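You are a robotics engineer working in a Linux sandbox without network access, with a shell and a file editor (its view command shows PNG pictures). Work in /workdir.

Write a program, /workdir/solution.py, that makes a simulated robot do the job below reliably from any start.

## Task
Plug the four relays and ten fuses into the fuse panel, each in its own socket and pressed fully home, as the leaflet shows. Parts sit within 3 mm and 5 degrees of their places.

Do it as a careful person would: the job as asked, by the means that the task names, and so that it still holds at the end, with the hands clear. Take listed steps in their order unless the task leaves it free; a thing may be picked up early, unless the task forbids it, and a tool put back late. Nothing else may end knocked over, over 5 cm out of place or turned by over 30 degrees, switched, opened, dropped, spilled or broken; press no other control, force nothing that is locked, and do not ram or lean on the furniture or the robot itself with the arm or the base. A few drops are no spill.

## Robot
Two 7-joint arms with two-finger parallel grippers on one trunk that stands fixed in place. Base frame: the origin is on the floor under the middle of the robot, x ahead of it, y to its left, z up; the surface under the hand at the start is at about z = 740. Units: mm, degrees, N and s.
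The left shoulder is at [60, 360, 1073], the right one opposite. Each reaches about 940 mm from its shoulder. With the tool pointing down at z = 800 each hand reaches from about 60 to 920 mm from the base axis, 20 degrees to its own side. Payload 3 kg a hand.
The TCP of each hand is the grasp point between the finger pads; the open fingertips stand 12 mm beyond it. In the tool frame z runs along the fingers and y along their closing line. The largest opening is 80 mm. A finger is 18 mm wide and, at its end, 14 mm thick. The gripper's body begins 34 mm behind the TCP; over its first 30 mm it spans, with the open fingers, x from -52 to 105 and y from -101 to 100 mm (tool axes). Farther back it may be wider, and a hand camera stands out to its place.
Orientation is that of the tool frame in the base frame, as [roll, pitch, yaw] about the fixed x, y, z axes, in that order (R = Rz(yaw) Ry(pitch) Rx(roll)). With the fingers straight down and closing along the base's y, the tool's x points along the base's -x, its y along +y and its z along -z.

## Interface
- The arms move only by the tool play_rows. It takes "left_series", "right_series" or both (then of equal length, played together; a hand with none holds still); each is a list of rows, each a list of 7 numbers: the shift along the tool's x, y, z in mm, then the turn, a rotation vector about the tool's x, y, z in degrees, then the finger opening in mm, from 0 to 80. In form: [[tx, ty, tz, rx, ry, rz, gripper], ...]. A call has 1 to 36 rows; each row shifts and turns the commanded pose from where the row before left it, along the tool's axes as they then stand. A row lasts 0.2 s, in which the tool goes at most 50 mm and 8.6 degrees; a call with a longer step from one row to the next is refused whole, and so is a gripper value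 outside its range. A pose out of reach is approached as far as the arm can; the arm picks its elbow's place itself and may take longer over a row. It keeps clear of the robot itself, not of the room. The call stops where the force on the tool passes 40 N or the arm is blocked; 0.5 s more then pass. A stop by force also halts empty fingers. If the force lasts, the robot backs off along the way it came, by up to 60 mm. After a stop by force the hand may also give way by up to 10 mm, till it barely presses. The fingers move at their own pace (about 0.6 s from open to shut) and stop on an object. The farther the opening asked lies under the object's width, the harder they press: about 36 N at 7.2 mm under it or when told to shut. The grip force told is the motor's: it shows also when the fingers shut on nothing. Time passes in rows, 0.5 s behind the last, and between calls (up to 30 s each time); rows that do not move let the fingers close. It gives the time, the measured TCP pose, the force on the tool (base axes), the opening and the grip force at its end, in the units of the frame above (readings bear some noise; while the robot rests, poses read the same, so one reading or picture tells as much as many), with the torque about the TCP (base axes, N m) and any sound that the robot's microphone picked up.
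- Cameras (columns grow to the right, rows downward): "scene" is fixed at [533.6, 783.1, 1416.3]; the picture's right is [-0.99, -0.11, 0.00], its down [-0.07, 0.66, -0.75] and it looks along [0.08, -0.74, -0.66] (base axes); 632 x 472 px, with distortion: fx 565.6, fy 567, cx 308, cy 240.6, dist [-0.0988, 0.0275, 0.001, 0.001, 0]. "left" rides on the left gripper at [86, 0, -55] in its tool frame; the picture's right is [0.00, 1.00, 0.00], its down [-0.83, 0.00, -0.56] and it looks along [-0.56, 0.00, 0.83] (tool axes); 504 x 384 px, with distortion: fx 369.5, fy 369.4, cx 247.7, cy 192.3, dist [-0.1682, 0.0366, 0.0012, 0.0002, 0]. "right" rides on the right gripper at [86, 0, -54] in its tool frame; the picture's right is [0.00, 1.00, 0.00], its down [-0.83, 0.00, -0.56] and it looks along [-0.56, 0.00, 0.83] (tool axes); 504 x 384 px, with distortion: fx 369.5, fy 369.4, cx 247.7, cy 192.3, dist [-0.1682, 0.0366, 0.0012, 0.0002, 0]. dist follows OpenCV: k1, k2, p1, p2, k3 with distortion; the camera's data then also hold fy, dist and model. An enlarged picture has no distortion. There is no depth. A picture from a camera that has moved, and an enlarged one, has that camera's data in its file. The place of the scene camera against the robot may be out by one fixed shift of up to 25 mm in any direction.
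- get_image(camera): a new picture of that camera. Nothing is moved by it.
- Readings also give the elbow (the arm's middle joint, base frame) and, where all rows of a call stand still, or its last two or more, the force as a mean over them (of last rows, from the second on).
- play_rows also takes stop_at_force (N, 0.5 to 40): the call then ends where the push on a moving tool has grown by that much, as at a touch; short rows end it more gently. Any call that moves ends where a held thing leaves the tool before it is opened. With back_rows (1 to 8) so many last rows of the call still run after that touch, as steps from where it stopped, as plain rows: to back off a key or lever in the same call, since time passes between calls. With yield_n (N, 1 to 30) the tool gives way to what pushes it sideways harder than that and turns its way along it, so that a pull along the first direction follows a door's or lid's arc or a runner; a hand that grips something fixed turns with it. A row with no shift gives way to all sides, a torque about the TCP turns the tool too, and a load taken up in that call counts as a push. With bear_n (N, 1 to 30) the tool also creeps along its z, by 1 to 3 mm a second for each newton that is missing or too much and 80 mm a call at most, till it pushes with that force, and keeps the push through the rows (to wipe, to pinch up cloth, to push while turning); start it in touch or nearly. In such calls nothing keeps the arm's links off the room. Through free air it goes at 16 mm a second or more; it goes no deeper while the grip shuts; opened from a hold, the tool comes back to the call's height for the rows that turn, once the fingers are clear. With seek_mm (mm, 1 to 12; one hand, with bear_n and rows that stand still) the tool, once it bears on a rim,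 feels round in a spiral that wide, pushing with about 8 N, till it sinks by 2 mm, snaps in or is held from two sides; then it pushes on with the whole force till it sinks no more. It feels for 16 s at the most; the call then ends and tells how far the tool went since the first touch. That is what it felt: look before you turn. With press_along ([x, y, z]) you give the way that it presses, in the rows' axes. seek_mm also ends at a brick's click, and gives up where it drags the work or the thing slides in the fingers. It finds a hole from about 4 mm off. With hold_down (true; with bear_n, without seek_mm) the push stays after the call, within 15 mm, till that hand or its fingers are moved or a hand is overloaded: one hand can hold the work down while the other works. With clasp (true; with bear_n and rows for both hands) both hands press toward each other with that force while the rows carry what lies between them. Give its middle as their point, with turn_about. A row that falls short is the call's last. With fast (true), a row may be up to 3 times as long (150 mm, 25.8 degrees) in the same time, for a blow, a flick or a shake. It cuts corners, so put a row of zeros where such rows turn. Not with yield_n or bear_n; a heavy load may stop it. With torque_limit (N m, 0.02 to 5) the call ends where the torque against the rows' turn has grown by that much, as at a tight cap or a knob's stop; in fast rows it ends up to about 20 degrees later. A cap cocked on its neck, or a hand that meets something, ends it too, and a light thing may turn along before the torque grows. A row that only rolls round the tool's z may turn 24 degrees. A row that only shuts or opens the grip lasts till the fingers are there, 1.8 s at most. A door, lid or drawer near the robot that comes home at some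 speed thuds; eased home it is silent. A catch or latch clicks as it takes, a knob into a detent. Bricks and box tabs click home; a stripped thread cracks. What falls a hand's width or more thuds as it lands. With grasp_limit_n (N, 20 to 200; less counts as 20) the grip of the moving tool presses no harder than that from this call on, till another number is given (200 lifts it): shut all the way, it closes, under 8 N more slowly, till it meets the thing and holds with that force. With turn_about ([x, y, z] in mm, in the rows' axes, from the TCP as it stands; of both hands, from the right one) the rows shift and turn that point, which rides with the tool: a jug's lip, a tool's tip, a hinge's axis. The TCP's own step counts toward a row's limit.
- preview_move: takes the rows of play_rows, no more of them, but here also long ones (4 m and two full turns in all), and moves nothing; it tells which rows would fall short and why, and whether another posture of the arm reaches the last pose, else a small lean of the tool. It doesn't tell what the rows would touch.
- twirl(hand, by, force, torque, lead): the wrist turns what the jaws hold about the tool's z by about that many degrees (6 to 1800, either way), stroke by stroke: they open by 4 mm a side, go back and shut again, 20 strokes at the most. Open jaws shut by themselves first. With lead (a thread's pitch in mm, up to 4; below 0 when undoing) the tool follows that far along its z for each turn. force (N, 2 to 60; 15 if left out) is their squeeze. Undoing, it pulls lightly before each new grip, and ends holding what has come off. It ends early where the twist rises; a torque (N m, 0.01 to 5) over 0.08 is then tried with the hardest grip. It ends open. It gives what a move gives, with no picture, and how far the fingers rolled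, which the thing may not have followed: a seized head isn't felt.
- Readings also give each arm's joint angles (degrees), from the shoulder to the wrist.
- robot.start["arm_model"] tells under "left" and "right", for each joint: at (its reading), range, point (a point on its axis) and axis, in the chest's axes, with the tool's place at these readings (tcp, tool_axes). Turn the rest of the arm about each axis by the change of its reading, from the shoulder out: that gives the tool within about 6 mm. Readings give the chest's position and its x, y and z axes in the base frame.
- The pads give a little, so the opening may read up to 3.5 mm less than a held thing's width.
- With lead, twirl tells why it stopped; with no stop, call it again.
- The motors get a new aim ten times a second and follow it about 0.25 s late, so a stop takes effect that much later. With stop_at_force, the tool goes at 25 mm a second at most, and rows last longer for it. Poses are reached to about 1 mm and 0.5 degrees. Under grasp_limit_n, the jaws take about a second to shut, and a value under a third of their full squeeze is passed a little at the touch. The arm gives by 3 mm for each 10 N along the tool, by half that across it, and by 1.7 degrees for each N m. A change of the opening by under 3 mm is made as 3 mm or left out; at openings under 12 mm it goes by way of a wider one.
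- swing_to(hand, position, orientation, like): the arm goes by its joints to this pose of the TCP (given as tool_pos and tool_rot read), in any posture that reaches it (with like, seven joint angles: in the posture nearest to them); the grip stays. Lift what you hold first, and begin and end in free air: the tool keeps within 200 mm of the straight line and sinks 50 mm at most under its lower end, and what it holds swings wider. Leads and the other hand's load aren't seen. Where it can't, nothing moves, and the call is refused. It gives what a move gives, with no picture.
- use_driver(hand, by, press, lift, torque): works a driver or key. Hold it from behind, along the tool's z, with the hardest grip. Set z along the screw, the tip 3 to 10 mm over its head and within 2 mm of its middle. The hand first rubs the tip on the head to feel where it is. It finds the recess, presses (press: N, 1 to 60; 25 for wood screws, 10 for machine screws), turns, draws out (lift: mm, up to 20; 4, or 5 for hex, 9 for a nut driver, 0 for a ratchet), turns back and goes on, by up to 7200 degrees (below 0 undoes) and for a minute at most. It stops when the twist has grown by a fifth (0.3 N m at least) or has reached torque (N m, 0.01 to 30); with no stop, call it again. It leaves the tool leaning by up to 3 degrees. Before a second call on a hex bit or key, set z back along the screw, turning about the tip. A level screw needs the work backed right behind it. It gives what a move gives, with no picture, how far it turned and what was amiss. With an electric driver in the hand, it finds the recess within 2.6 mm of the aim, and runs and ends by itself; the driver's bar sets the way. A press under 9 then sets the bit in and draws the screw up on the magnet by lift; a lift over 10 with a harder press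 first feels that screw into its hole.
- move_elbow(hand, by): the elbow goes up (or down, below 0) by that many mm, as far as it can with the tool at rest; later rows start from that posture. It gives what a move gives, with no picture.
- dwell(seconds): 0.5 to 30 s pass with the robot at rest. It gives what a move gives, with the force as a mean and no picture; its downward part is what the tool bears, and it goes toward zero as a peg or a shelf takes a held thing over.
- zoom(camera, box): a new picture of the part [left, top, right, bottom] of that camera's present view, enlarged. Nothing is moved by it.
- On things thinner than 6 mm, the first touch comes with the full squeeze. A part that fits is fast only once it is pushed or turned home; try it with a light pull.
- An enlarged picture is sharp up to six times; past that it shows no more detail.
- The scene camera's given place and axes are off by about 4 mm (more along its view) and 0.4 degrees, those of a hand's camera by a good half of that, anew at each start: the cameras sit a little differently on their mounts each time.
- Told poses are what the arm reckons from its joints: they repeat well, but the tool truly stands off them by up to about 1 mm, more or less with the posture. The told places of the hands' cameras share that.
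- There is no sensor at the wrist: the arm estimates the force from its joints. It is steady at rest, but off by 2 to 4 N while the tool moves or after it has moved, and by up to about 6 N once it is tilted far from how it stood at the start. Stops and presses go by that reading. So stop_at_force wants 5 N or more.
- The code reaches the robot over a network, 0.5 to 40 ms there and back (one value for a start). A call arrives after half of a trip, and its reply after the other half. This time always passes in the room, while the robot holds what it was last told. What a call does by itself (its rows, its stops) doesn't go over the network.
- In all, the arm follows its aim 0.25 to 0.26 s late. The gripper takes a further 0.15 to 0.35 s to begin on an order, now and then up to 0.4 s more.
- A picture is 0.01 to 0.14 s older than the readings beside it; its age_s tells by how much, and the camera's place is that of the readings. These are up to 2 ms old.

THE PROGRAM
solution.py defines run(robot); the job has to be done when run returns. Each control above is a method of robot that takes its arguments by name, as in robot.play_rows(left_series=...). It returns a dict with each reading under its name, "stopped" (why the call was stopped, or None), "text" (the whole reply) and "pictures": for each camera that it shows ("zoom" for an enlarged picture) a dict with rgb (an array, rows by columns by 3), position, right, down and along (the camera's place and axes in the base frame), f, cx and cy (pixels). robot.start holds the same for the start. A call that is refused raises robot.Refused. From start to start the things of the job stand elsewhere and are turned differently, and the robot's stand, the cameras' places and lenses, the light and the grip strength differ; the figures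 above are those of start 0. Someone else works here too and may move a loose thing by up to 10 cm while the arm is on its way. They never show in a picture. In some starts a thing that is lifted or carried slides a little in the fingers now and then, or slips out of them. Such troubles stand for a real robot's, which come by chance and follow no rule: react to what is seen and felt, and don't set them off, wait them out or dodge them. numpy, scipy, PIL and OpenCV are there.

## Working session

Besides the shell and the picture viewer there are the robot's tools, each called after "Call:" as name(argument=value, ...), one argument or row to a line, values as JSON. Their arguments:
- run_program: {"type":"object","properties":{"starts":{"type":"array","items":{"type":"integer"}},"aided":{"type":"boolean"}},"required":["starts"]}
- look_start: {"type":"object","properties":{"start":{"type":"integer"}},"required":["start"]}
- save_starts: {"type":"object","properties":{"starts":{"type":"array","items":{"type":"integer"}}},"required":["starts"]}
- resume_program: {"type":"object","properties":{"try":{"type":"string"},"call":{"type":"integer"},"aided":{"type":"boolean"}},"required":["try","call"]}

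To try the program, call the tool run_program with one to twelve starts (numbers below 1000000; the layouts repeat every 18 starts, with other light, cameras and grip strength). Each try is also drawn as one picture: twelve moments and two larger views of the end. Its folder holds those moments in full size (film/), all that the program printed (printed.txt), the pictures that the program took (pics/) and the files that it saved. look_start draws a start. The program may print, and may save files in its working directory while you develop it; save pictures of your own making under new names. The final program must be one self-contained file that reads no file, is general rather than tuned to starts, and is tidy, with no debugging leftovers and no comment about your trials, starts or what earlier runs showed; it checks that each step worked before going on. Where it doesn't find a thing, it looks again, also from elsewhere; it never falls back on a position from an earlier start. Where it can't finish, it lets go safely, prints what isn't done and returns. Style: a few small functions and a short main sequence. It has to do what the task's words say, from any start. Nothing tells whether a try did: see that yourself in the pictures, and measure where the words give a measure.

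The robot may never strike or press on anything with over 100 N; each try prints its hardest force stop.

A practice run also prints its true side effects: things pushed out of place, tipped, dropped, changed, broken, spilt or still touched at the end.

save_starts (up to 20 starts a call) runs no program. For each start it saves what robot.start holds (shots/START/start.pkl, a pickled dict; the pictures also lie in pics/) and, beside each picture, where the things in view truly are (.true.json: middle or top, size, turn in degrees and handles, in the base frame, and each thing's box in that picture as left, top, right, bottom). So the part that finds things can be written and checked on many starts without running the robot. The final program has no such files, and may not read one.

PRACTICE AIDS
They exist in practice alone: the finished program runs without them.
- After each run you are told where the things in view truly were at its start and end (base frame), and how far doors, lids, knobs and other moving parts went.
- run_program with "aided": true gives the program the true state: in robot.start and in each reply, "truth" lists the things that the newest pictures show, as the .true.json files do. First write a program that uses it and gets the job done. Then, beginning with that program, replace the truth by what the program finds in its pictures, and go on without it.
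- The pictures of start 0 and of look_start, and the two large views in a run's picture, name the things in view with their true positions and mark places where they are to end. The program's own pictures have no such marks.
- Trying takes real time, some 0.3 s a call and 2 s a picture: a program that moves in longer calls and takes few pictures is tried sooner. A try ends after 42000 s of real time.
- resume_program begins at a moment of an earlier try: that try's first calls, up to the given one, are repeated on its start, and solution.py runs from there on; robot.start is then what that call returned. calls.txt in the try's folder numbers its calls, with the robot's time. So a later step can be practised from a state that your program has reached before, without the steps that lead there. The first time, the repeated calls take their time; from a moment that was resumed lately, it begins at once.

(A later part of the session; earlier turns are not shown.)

View /workdir/runs/037_start8036/film.png

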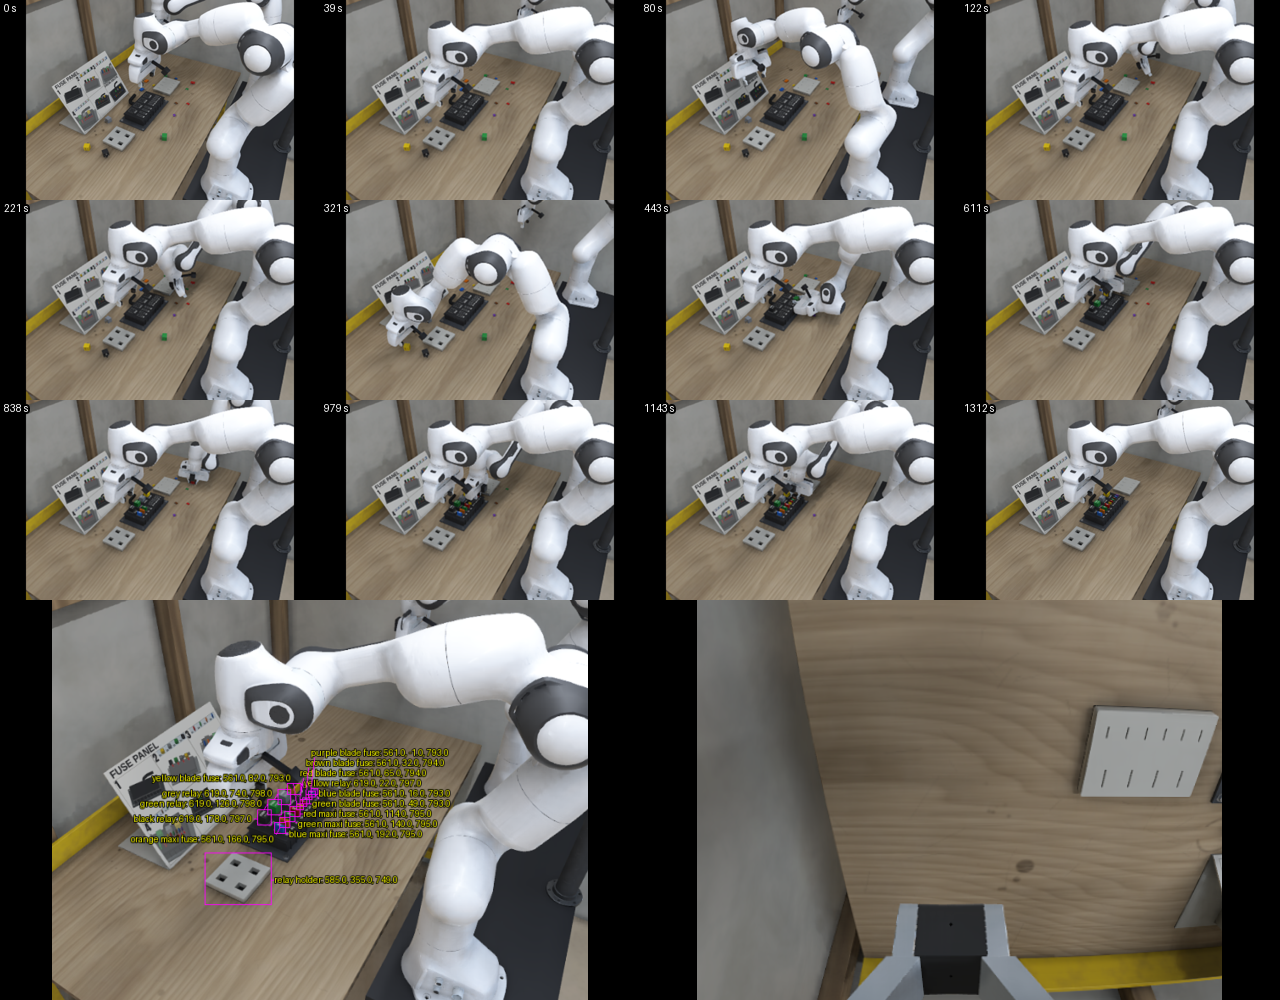

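```bash
cd /workdir && sed -n 600,1150p solution.py
```

```text
        moves = np.clip(moves, 9 - self.PAD, self.PAD - 9) @ [1, self.maps.shape[2]]
        moves, back = np.unique(moves, return_inverse=True)
        x, y = (np.round((places + 0.5) * self.zoom - 0.5).astype(int) + self.PAD).T
        cells = np.ravel_multi_index((layers, y, x), self.maps.shape, mode="clip")
        found = weights @ self.maps.take(cells[:, None] + moves, mode="clip") - 0.4 * weights[layers < 8].sum()
        return found[back] / self.shape.rim


def lying(shape, tilt=0):
    """A part's poses on the level z = 0, its middle over the origin: on its sides (so tilted), its head, its pins."""
    sides = [turn(y=90 + tilt) @ turn(z=roll) for roll in (90, 0, 270, 180)[:4 // len(shape.turns)]]
    rests = [rest @ shift(*-shape.middle) for rest in sides + [turn(x=180), np.eye(4)]]
    return [shift(z=-lowest(shape, rest)) @ rest for rest in rests]


def lowest(shape, pose):
    return min((b.pose[2, 3] - np.abs(b.pose[2, :3]) @ b.half) for b in placed(pose, shape.boxes))


def turned(pose, middle, rotation):
    """A part's pose, turned about its middle by a rotation vector of the base frame."""
    point = apply(pose, middle)
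    return shift(*point) @ turn(*rotation) @ shift(*-point) @ pose


def fit_about(part, views, foot, floor, blockers):
    """Fit a part that lies about the point foot: the score, the share of its contour that is seen, and its pose."""
    shape, step = part.shape, part.shape.radius / 16
    coarse, fine = ([Clues(view, part, foot, blockers, fineness) for view in views] for fineness in (1.1 / step, 2.5))
    play = level_grid(np.zeros(3), 1.2, 0.4).reshape(-1, 3)

    def likeliest(poses, reach, rises):
        offsets = (level_grid(np.zeros(3), reach * step, step)[..., None, :] + np.outer(rises, UP)).reshape(-1, 3)
        scores = np.array([sum(clues.scores(pose, offsets) for clues in coarse) for pose in poses])
        scores = scores - 0.002 * np.abs(offsets[:, 2])
        return [shift(*offsets[scores[k].argmax()]) @ poses[k] for k in np.argsort(-scores.max(1))[:6]]

    def refined(guess, tilt):
        pose, share = fit_part(shape, views, guess, blockers, (3, 3, 1.5, tilt, tilt, 6))
        doubt = 0.06 * (np.abs(pose[2, :3]).max() < 0.999) + 0.1 * max(floor - 3 - lowest(shape, pose), 0)
        return np.mean([clues.scores(pose, play).max() for clues in fine]) - doubt, share, pose

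    rests = [shift(*foot) @ turn(z=yaw) @ rest for rest in lying(shape) for yaw in range(0, 360, 9)]
    rests = likeliest(rests, 13, [rise for rise in (-6, -3, 0, 3, 6) if foot[2] + rise > floor - 1])
    fits = [refined(guess, tilt) for guess in rests for tilt in (0.02, 5)]
    best = max(fits, key=lambda found: found[0])[2]
    twins = [best @ shift(*shape.middle) @ turn(*flip) @ turn(z=roll) @ shift(*-shape.middle)
             for flip in ((0, 0, 0), (180, 0, 0)) for roll in (0, 90, 180, 270)[:1 if len(shape.turns) > 1 else 4]]
    leans = [turn(z=way)[:3, 0] * angle for way in range(0, 360, 45) for angle in (12, 25)]
    leaning = [turned(twin, shape.middle, lean) for twin in twins for lean in leans]
    leaning = likeliest(leaning, 3, (-3, -1.5, 0, 1.5, 3))
    fits += [refined(guess, tilt) for guess in twins for tilt in (0.02, 5)] + [refined(guess, 5) for guess in leaning]
    return max(fits, key=lambda found: found[0])


def locate(part, views, foot, floor, blockers):
    """The best fit of a part near the point foot; where a fit ends far from there, the search follows it."""
    fits = []
    for _ in range(3):
        fits.append(fit_about(part, views, foot, floor, blockers))
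        way = (apply(fits[-1][2], part.shape.middle) - foot) * [1, 1, 0]
        if norm(way) < 0.6 * part.shape.radius:
            break
        foot = foot + way
    return max(fits, key=lambda found: found[0])


def relocate(part, view, pose, blockers, reach, turns):
    """A part's pose by one view, on the level of an expected pose, within reach and turns of it; and its score."""
    middle = apply(pose, part.shape.middle)
    clues = Clues(view, part, middle, blockers, 25 / reach)
    offsets = level_grid(np.zeros(3), reach, reach / 25).reshape(-1, 3)
    guesses = []
    for rotation in turns:
        guess = turned(pose, part.shape.middle, rotation)
        scores = clues.scores(guess, offsets) - 0.004 * norm(offsets, axis=1) - 0.002 * norm(rotation)
        guesses.append((scores.max(), shift(*offsets[scores.argmax()]) @ guess))
    return max(guesses, key=lambda guess: guess[0])[::-1]


# ---------------------------------------------------------------- the arms

def ball_grid(xs, ys, zs, radius):
    return np.array([(*p, radius) for p in itertools.product(xs, ys, zs)], float)


# Balls (x, y, z, radius) that fill the gripper's body, its block, its camera and the wrist.
HAND = np.vstack([ball_grid((-9, 9), np.linspace(-91, 91, 11), (-45, -60, -85), 11),
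                  ball_grid((-46, -34), (-12, 0, 12), (-51, -63, -75), 7),
                  ball_grid((89,), (-6, 6), (-65,), 18), ball_grid((45, 65), (0,), (-85,), 14),
                  ball_grid((0,), (0,), (-135, -170), 46), ball_grid((0,), (-75, 75), (-120,), 28)])
FINGER = np.vstack([ball_grid((-7, -2.4, 2.4, 7), (2, 7, 12.4), (9, 4, -3), 2),
                    ball_grid((-5, 0, 5), (2, 7, 12.4), (10,), 2),
                    ball_grid((-5, 5), (13,), (-11,), 5), ball_grid((-5, 5), (20,), (-20, -30), 6.5)])

# Joint angles: those from which a posture is sought, and those of an arm that is drawn back.
SEEDS = np.array([[a, 25, -a / 3, 110, b, 60, c] for a, b in ((10, 0), (60, 20), (50, -125), (10, 120))
                  for c in (-160, -50, 70)], float)
HOME = np.array([-9, -28, 0, 140, 0, 68, -9], float)


def finger_balls(opening):
    one = FINGER + [0, opening / 2, 0, 0]
    return np.vstack([one, one * [1, -1, 1, 1]])


def room(tools, balls, boxes):
    """For each tool pose, the least distance of the balls that ride with it from the boxes."""
    points = balls[:, :3] @ tools[:, :3, :3].transpose(0, 2, 1) + tools[:, None, :3, 3]
    return (gap(points, boxes) - balls[:, 3]).min(1)


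class Arm:
    """An arm with gripper and camera: aim is its commanded pose, pose the measured one, hold a part's in the tool."""

    def __init__(self, robot, hand):
        self.robot, self.hand, self.chain = robot, hand, Chain(robot.start, hand)
        self.side = 1 if hand == "left" else -1
        self.read(robot.start)
        self.aim, self.opening, self.hold = self.pose, 80.0, None
        self.optics = robot.start["pictures"][hand]
        self.lens, self.cast, self.dazzled = inv(self.pose) @ camera_pose(self.optics), np.zeros(2), False

    def ask(self, control, **arguments):
        """Call one of the robot's controls."""
        try:
            return getattr(self.robot, control)(**arguments)
        except self.robot.Refused as refusal:
            raise Trouble(str(refusal)) from refusal

    def read(self, reply):
        self.pose = shift(*reply[self.hand + "_tool_pos"])
        self.pose[:3, :3] = Rotation.from_euler("xyz", reply[self.hand + "_tool_rot"], degrees=True).as_matrix()
        self.joints = np.array(reply[self.hand + "_joint angles"])
        self.force = np.array(reply[self.hand + "_contact_force"])
        self.width, self.stopped = reply[self.hand + "_grip_width"], reply["stopped"]
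        self.heard = reply.get("heard")

    def rows(self, goal, step):
        """Rows that take the aim to the goal; the robot reads them in tenths."""
        start, change = self.aim, untwist(inv(self.aim) @ goal)
        count = max(1, int(np.ceil(max(norm(change[:3]) / step, norm(change[3:]) / min(8, step)))))
        for k in range(1, count + 1):
            row = np.round(untwist(inv(self.aim) @ start @ twist(change * k / count)), 1)
            self.aim = self.aim @ twist(row)
            yield [*row.tolist(), self.opening]

    def line(self, *goals, step=30.0, **options):
        """Straight moves through the goals; False where a force stopped them."""
        way = unit(goals[-1][:3, 3] - ((self.aim,) + goals)[-2][:3, 3])
        rows = [row for goal in goals for row in self.rows(goal, step)]
        for first in range(0, len(rows), 36):
            self.read(self.ask("play_rows", **{self.hand + "_series": rows[first:first + 36]}, **options))
            if self.stopped:
                touched = shift(*way * ((self.pose[:3, 3] - self.aim[:3, 3]) @ way)) @ self.aim
                self.aim = touched if options else self.pose
                break
        off = untwist(inv(self.aim) @ self.pose)
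        if norm(off[:3]) > 3 + 1.2 * norm(self.force) or norm(off[3:]) > 4 + 0.2 * norm(self.force):
            self.aim = self.pose
        return not self.stopped

    def grip(self, opening):
        self.opening = float(np.clip(opening, 0, 80))
        self.line(self.aim)

    def touch(self, goal, force=6.0, step=2.0):
        """Feel toward the goal; True where something was met."""
        return not self.line(goal, step=step, stop_at_force=force)

    def room(self, joints, boxes):
        """For each posture, the least distance of the arm's links and the gripper's body from the boxes."""
        points, _, tools = self.chain.forward(joints)
        links = np.stack([points[:, 3] + t * (points[:, 4] - points[:, 3]) for t in (0, 0.35, 0.7, 1)]
                         + [points[:, 6] - 110 * tools[:, :3, 2]], 1)
        arm = (gap(links, boxes) - [85, 70, 75, 90, 62]).min(1)
        return np.minimum(arm, room(tools, HAND, boxes))

    def postures(self, goals, boxes):
        """The easiest posture for each goal that keeps the arm off the boxes, and its cost."""
        seeds = np.vstack([SEEDS, self.joints])
        joints, cost = self.chain.solve(np.repeat(goals, len(seeds), 0), np.tile(seeds, (len(goals), 1)))
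        fine = np.isfinite(cost)
        if fine.any():
            cost[fine] += np.where(self.room(joints[fine], boxes) > 2, 0, np.inf)
        cost = (cost + np.abs(joints - self.joints).max(1) / 300).reshape(len(goals), -1)
        best = cost.argmin(1)
        return joints.reshape(len(goals), -1, 7)[np.arange(len(goals)), best], cost.min(1)

    def lead_ins(self, starts, ends, boxes):
        """The postures at the starts that suit the ends of the straight moves from there, and their cost."""
        joints, cost = self.postures(ends, boxes)
        joints, more = self.chain.solve(starts, joints, 20)
        return joints, np.maximum(cost, more)

    def clear(self, start, end, boxes):
        """Whether the joints can go straight from one posture to the other."""
        joints = np.linspace(start, end, 8 + int(np.abs(end - start).max() / 3))
        tips = np.vstack([finger_balls(self.opening)[::3], [0, 0, 15, 22 * (self.hold is not None)]])
        free = np.minimum(self.room(joints, boxes), room(self.chain.forward(joints)[2], tips, boxes))
        return free.min() > min(25, free[[0, -1]].min() - 3)

    def route(self, joints, boxes):
        """The postures by way of which the arm gets to this one, rising where it has to."""
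        ends = np.array([self.joints, joints])
        ways = [[]]
        for rise in (50, 120, 220):
            raised, cost = self.chain.solve(shift(-rise / 2, 0, rise) @ self.chain.forward(ends)[2], ends)
            raised = list(raised[np.isfinite(cost)])
            ways += [[one] for one in raised] + [raised]
        for way in ways + [[HOME], raised[:1] + [HOME] + raised[1:]]:
            path = [self.joints, *way, joints]
            if all(self.clear(a, b, boxes) for a, b in zip(path, path[1:])):
                return path[1:]
        raise Trouble("no free way for the arm")

    def swing(self, joints, goal=None):
        """One move by the joints: in halves where the tool would stray far, by rows where it is refused."""
        tools = self.chain.forward(np.linspace(self.joints, joints, 9))[2]
        stray = tools[:, :3, 3] - np.linspace(tools[0, :3, 3], tools[-1, :3, 3], 9)
        if norm(stray, axis=1).max() > 140 or tools[:, 2, 3].min() < tools[[0, -1], 2, 3].min() - 30:
            self.swing((self.joints + joints) / 2)
            return self.swing(joints, goal)
        goal = tools[-1] if goal is None else goal
        angles = Rotation.from_matrix(goal[:3, :3]).as_euler("xyz", degrees=True)
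        try:
            self.read(self.ask("swing_to", hand=self.hand, position=goal[:3, 3].tolist(),
                               orientation=angles.tolist(), like=joints.tolist()))
            self.aim = self.pose if self.stopped else goal
        except Trouble:
            self.line(*tools[1:-1], goal)
        if self.stopped or norm(untwist(inv(goal) @ self.pose)) > 6:
            raise Trouble(self.stopped or "the arm fell short")

    def travel(self, joints, boxes, goal=None):
        """Go to a posture by a free way."""
        *way, last = self.route(joints, boxes)
        for posture in way:
            self.swing(posture)
        self.swing(last, goal)

    def go(self, goals, boxes, dislike=0.0):
        """Travel to the easiest of the goals."""
        joints, cost = self.postures(np.array(goals), boxes)
        best = np.argmin(cost + dislike)
        if not np.isfinite((cost + dislike)[best]):
            raise Trouble("out of reach")
        self.travel(joints[best], boxes, goals[best])

    def approach(self, start, end, boxes):
        """Travel to a pose in the posture that suits the end of the straight move from there."""
        (joints,), (cost,) = self.lead_ins(start[None], end[None], boxes)
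        if not np.isfinite(cost):
            raise Trouble("out of reach")
        self.travel(joints, boxes, start)

    def view_from_above(self, point, distance, boxes, yaws=range(-180, 180, 30), liked=30, unlike=None):
        """Take the camera to where it looks down on the point past the boxes, if need be unlike another view."""
        choices = np.array(list(itertools.product(yaws, (42, 30, 18, 6, -6))))
        goals = np.array([self.eye_on(point, distance, yaw, lean) for yaw, lean in choices])
        eyes, around = (goals @ self.lens)[:, :3, 3], point + [(x, y, 0) for x in (-14, 0, 14) for y in (-14, 0, 14)]
        dislike = 6 * hidden(around, eyes[:, None], boxes).mean(1) + np.abs(liked - choices[:, 1]) / 20
        if unlike is not None:
            dislike += 5 * np.exp(-(2.5 * norm(eyes - unlike.eye, axis=1) / distance) ** 2)
        dislike[room(goals, finger_balls(self.opening), boxes) < 15] = np.inf
        self.go(goals, boxes, dislike)

    def eye_on(self, point, distance, yaw, lean):
        """The tool pose that has the point in the middle of the picture."""
        tool = hand_pose((0, 0, 0), yaw, lean)
        return shift(*(point - apply(tool @ self.lens, [0, 0, distance]))) @ tool

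    def look(self, point=None, span=None):
        """A picture: the whole view, or a span of so many mm round a point."""
        size = np.array(self.optics["rgb"].shape[1::-1], float)
        middle, half = size / 2, size / 2
        if point is not None:
< truncated lines 278-282 >
...end + [self.optics["cx"], self.optics["cy"]], half, size - half)
        frame = np.round(np.r_[middle - half, middle + half]).astype(int).tolist()
        return View(self.ask("zoom", camera=self.hand, box=frame)["pictures"]["zoom"], self)


# ---------------------------------------------------------------- planning a part's way

# hold: the part's pose in the tool frame; play: the room on each side between the open fingers and the part.
Grasps = namedtuple("Grasps", "tools holds widths plays kinds costs")
Plan = namedtuple("Plan", "arm tool hold width play goal")
TIP_GAP = 0.7
TILTS = np.arange(-50, 90, 10)
SLIDES_AND_TILTS = np.array([shift(x) @ turn(y=t) @ shift(z=-3) for x in np.arange(-15, 16, 1.5) for t in TILTS])


def sinking(tools):
    """The direction across the closing line that points down most."""
    return unit(tools[..., :3, 1] * tools[..., 2:3, 1] - UP)


def hover(tools):
    """Where the hand stands to look before it goes in to a grasp."""
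    return moved(tools, -12 * sinking(tools)) @ shift(z=-45)


def tip_level(tools, opening):
    """The height of the fingertips' lowest corner."""
    return tools[..., 2, 3] + 12 * tools[..., 2, 2] - np.abs(tools[..., 2, :2]) @ [9, opening / 2 + 14.5]


def covered(tools, points, margin):
    """For each tool pose, the share of the points that lie between the pads, by a margin."""
    local = (points - tools[:, None, :3, 3]) @ tools[:, :3, :3]
    return np.clip(9.5 - margin - np.abs(local[..., ::2] - [0, 3]), 0, 1).prod(2).mean(1)


def pad_grasps(shape, pose, axis, sign, askew):
    """Tool poses that close about along one axis of a part: with the width, their tilts and how well the pads hold."""
    size = np.array([shape.width, shape.thickness, shape.height])
    width = size[axis] + shape.pin * (axis == 2)
    level = shift(*apply(pose, shape.middle - UP * (width - size[axis]) / 2))
    level[:3, 1] = turn(z=askew)[:3, :3] @ pose[:3, axis] * sign
    level[:3, 2] = sinking(level)
    level[:3, 0] = np.cross(level[:3, 1], level[:3, 2])
    tools = level @ SLIDES_AND_TILTS
    short = np.maximum(lowest(shape, pose) + TIP_GAP - tip_level(tools, width + 6), 0) / -level[2, 2]
    tools = np.vstack([moved(tools, -level[:3, 2] * (short[:, None] + rise)) for rise in (0, 1.5, 3, 6)])
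    face = [np.linspace(0.5 - long / 2, long / 2 - 0.5, 9) if k != axis else [0] for k, long in enumerate(size)]
    area = covered(tools, apply(pose, shape.middle + list(itertools.product(*face))), 0) * size.prod() / size[axis]
    firm = area / min(0.7 * shape.height * shape.thickness, 220)
    if axis == 2:
        tips = [b.pose[:3, 3] + b.half * [t, t, -1] for b in shape.pins for t in np.linspace(-1, 1, 5)]
        firm = np.minimum(firm, 1.3 * covered(tools, apply(pose, tips), 1))
    return tools, width, np.resize(TILTS, len(tools)), firm


def finger_room(tools, widths, plays, boxes):
    """How far the fingers, shut or open by their play, stay from the boxes just before they are at each pose."""
    least = np.full(len(tools), 2.6)
    for side, out, back in itertools.product((-1, 1), (widths / 2, widths / 2 + plays), (2, 12)):
        finger = moved(tools, tools[:, :3, 1] * side * np.reshape(out, (-1, 1)) - sinking(tools) * back)
        least = np.minimum(least, room(finger, FINGER * [1, side, 1, 1], boxes))
    return least


def grasps(shape, pose, boxes, askews, shunned=()):
    """A part's grasps that keep the hand off the boxes, the best first. An askew part turns as the fingers shut."""
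    found = []
    for axis, sign, askew in itertools.product(np.flatnonzero(np.abs(pose[2, :3]) < 0.6), (1, -1), askews):
        tools, width, tilts, firm = pad_grasps(shape, pose, axis, sign, askew)
        holds = inv(tools) @ turned(pose, shape.middle, askew * UP)
        left = firm > 0.35
        for tool in shunned:
            left &= norm((tools - tool)[:, :3] * [1, 1, 1, 0.02], axis=(1, 2)) > 0.4
        left[left] = room(tools[left], HAND, near(boxes, pose[:3, 3], 200)) > 2
        weak = 3 * np.maximum(1 - firm, 0) - 0.1 * firm + (0, shape is not RELAY, 1.5)[axis] + abs(askew) / 10
        kinds = 1000 * (2 * axis + (sign > 0)) + tilts
        for slack in (4.5, 2.5):
            numbers, play = np.flatnonzero(left), slack + 9 * np.sin(np.radians(abs(askew)))
            free = finger_room(tools[left], width, play, near(boxes, pose[:3, 3], 90))
            found += [(tools[k], holds[k], width, play, kinds[k], weak[k] + 1.5 * (2.6 - f) + (slack < 4))
                      for k, f in zip(numbers, free) if f > 0.9]
            left[left] = free < 2.6
    return Grasps(*map(np.array, zip(*sorted(found, key=lambda grasp: grasp[-1])))) if found else None


def stages(shape, panel, boxes):
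    """Poses along the panel's front edge, head outward, where a level hand can take the part again; with costs."""
    found = []
    for y in np.arange(-98, 99, 14):
        pose = panel @ shift(PANEL_EDGE + 5 + shape.height, y, shape.thickness / 2) @ turn(y=-90)
        level = panel @ hand_pose((PANEL_EDGE + 5, y, max(12, shape.thickness / 2)), 180, 80)
        corners = apply(pose, list(itertools.product((0, 9), np.linspace(-1, 1, 9) * shape.width / 2, (0, -shape.pin))))
        if gap(corners + 2 * UP, boxes).min() > 1.9:
            cramped = room(np.array([level, moved(level, [-50, 0, 15])]), HAND, boxes).min() < 5
            found += [(pose @ turn(z=roll), 4 * cramped + abs(y + 56) / 100 + 4 * (shape is RELAY and roll != 90))
                      for roll in ((0, 90, 180, 270) if shape is RELAY else (90, 270))]
    return found


def open_spot(panel, boxes):
    """The point of the table in front of the panel that is farthest from everything."""
    points = apply(panel, level_grid(np.array([-190, 0, -PANEL_HEIGHT]), 120, 10)[8:-8].reshape(-1, 3))
    free = gap(points, [b for b in boxes if b.half.max() < 200])
    return points[np.minimum(free, 90 - norm(points - points.mean(0), axis=1) / 20).argmax()]


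def firsts(kinds, wanted):
    """The numbers of the first wanted item of each kind."""
    return np.flatnonzero(wanted)[np.unique(kinds[wanted], return_index=True)[1]]


def pairings(options, goals, boxes, suits):
    """For each kind of grasp, the best grasp and goal that fit together: (cost, the grasp's number, goal)."""
    pairs = {}
    for goal, cost in goals:
        ends = goal @ inv(options.holds)
        numbers = firsts(options.kinds, suits(ends))
        numbers = numbers[room(ends[numbers], HAND, near(boxes, goal[:3, 3], 200)) > 2.5]
        free = finger_room(ends[numbers], options.widths[numbers], 2.5, near(boxes, goal[:3, 3], 90))
        for k in numbers[free > 1]:
            slant = np.arccos(np.clip(-np.array([options.tools[k, 2, 2], ends[k, 2, 2]]), -1, 1))
            pair = cost + options.costs[k] + 0.5 * slant[0] + 2 * slant[1] + goal[2, 2] * max(ends[k, 1, 0], 0), k, goal
            key = options.kinds[k], ends[k, 0, 0] + ends[k, 1, 0] > 0
            pairs[key] = min(pairs.get(key, pair), pair, key=lambda p: p[0])
    return sorted(pairs.values(), key=lambda p: p[0])


def reachable(arms, options, pairs, boxes):
    """The cheapest of the pairs that an arm can carry out; the first arm is liked best."""
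    for first in range(0, len(pairs), 24):
        costs, numbers, goals = map(np.array, zip(*pairs[first:first + 24]))
        used, back = np.unique(numbers, return_inverse=True)
        ends, tools = goals @ inv(options.holds[numbers]), options.tools[used]
        starts = np.vstack([moved(ends, 43 * UP), hover(tools)])
        strains = np.array([arm.lead_ins(starts, np.vstack([ends, tools]), boxes)[1] for arm in arms])
        totals = costs + strains[:, :len(costs)] + strains[:, len(costs):][:, back] + [[0], [0.7]]
        if np.isfinite(totals).any():
            arm, best = np.unravel_index(totals.argmin(), totals.shape)
            k = numbers[best]
            return Plan(arms[arm], options.tools[k], options.holds[k], options.widths[k], options.plays[k], goals[best])


def plan_way(arms, part, pose, panel, boxes, shunned):
    """How to take a part to its socket, its pins in sight; or else to the panel's edge; or else into the open."""
    options = grasps(part.shape, pose, boxes, (0,), shunned)
    if options is None or options.costs[0] > 2.5:
        options = grasps(part.shape, pose, boxes, (0, -10, 10, -20, 20), shunned)
    if options is None:
        return None
    top, spot = panel[2, 3], open_spot(panel, boxes)
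    sockets = [(panel @ part.socket @ turn(z=angle), 0) for angle in part.shape.turns]
    rests = lying(part.shape)[:-1] + lying(part.shape, 30)[:-2] + lying(part.shape, -30)[:-2]
    rests = [(shift(*spot) @ turn(z=yaw) @ rest, 8 * rest[2, 2] ** 2 + 4 * abs(rest[2, 0]))
             for rest in rests for yaw in range(0, 360, 60)]
    for goals, suits in (
            (sockets, lambda ends: (ends[:, 2, 2] < -0.9) & (ends[:, 2, 0] < 0.1) & (tip_level(ends, 30) > top + 2)),
            (stages(part.shape, panel, boxes), lambda ends: (ends[:, 2, 2] < -0.08) & (tip_level(ends, 30) > top)),
            (rests, lambda ends: (ends[:, 2, 2] < -0.3) & (tip_level(ends, 30) > spot[2] - 1))):
        plan = reachable(arms, options, pairings(options, goals, boxes, suits), boxes)
        if plan:
            return plan


def pressers(arm, top, opening, boxes):
    """The poses that the arm can reach with one fingertip on a point, and how little each is liked."""
    leans = [np.eye(4)] + [turn(*turn(z=way)[:3, 0] * by) for way in range(0, 360, 45) for by in (6, 12, 20, 35)]
    tools, dislike = [], []
    for lean, yaw, side in itertools.product(leans, range(0, 360, 15), (-1, 1)):
        tool = shift(*top) @ lean @ hand_pose((0, 0, 0), yaw, 0)
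        low = np.clip(-15 * tool[2, :2], -1, 1) * [8, 6]
        for spot in [low] if low.any() else itertools.product((0, -6, 6), (0, -7, 4)):
            tools.append(tool @ shift(-spot[0], -spot[1] - side * (opening / 2 + 7), -12))
            dislike.append(3 * norm(tool[2, :2]) + norm(spot) / 15)
    tools = np.array(tools)
    stretch = norm(tools[:, :3, 3] - 220 * tools[:, :3, 2] - arm.chain.points[1], axis=1)
    blocked = room(tools, np.vstack([HAND, finger_balls(opening)]), near(boxes, top, 200)) < 1.5
    dislike = np.where(blocked, np.inf, dislike + np.maximum(stretch - 780, 0) / 8)
    best = np.argsort(dislike)[:120]
    dislike = dislike[best] + arm.lead_ins(moved(tools[best], 45 * UP), tools[best], boxes)[1] / 2
    return tools[best][np.isfinite(dislike)], dislike[np.isfinite(dislike)]


def drag_ways(arm, shape, pose, boxes, shunned):
    """The level ways along which a part might be drawn, with their costs, the cheapest first."""
    middle, points = apply(pose, shape.middle), apply(pose, shape.edges[:, :3])
    standing = [b for b in boxes if b.pose[2, 3] + np.abs(b.pose[2, :3]) @ b.half > points[:, 2].min() + 2]
    ways = np.array([turn(z=angle)[:3, 0] * far for angle in range(0, 360, 15) for far in (40, 80)])
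    scrape = gap(points[::5] + np.linspace(0.1, 1, 10)[:, None, None, None] * ways[:, None], standing).min((0, 2))
    costs = (np.maximum(min(gap(points[::5], standing).min(), 2) - scrape, 0)
             - np.minimum(gap(middle + ways, standing), 60) / 20
             + np.maximum(norm(middle + ways - arm.chain.points[1], axis=1) - 800, 0) / 10
             + sum(3.0 * (norm((middle + ways - tool[:3, 3])[:, :2], axis=1) < 25) for tool in shunned))
    return sorted(zip(costs, ways), key=lambda pair: pair[0])


def plan_drag(arms, shape, pose, boxes, shunned):
    """How to draw a part into the open with a fingertip on it: the arm, its opening, its pose, and the way."""
    middle, top = apply(pose, shape.middle), apply(pose, shape.edges[:, :3])[:, 2].max()
    arm, nearby = min(arms, key=lambda arm: norm(middle - arm.chain.points[1])), near(boxes, middle, 250)
    drags = []
    for opening in (0, 80):
        tools, dislike = pressers(arm, np.r_[middle[:2], top], opening, boxes)
        balls, found = np.vstack([HAND, finger_balls(opening)]), 0
        for cost, way in drag_ways(arm, shape, pose, nearby, shunned):
            free = np.min([room(moved(tools, way * t), balls, nearby) for t in np.linspace(0, 1, 5)], 0)
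            totals = dislike + np.where(free > 1, 3 / np.maximum(free, 1), np.inf) + opening / 80
            if np.isfinite(totals).any():
                after, found = grasps(shape, moved(pose, way), boxes, (0,)), found + 1
                total = cost + totals.min() + min(after.costs[0] if after else 4, 4)
                drags.append((total, opening, tools[totals.argmin()], way))
            if found == 4:
                break
    if not drags:
        raise Lost("no hand gets at it")
    return arm, *min(drags, key=lambda option: option[0])[1:]


# ---------------------------------------------------------------- what is known of the table

class Bench:
    """The panel's pose, the boxes that stay, the parts' poses, and the two arms, of which the first is at work."""

    def __init__(self, robot):
        self.arms = [Arm(robot, "right"), Arm(robot, "left")]
        self.panel, self.fixed, self.poses, self.home = None, [], {}, set()
        self.shades, self.shunned = {}, []

    def place(self, panel, others):
        self.panel, self.fixed = panel, placed(panel, HOUSING + PLATE + CABLE + TABLE + WALLS) + others

    def loose(self):
        return [part for part in PARTS if part.name in self.poses and part.name not in self.home]

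    def missing(self):
        return [part for part in PARTS if part.name not in self.poses]

    def part_boxes(self, but=None):
        others = [part for part in PARTS if part is not but and part.name in self.poses]
        return [b for part in others for b in placed(self.poses[part.name], part.shape.boxes)]

    def boxes(self, but=None):
        """All that is in the way, except for one part."""
        return self.fixed + self.part_boxes(but)

    def use(self, arm):
        """Put an arm to work, drawing the other one back."""
        if arm is not self.arms[0]:
            self.arms[0].travel(HOME, self.boxes())
            self.arms.reverse()
        return arm

    def park(self):
        for arm in self.arms:
            with suppress(Trouble):
                arm.travel(HOME, self.boxes())

    def arm_for(self, point):
        """Bring in the arm that is to look at a point: the one on its side, unless only the other one sees well."""
        def merit(arm):
            stretch = max(norm(point - arm.chain.points[1]) - 880, 0)
            return arm.side * point[1] + 60 * (arm is self.arms[0]) - 1000 * arm.dazzled - 10 * stretch
        return self.use(max(self.arms, key=merit))

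    def ground(self, points):
        """The points, each put on the highest level top that is under it."""
        levels = np.full(points.shape[:-1], self.panel[2, 3] - PANEL_HEIGHT)
        for b in self.fixed:
            top = b.pose[2, 3] + b.half[2]
            if b.half[:2].min() > 30 and top < self.panel[2, 3] + 1:
```

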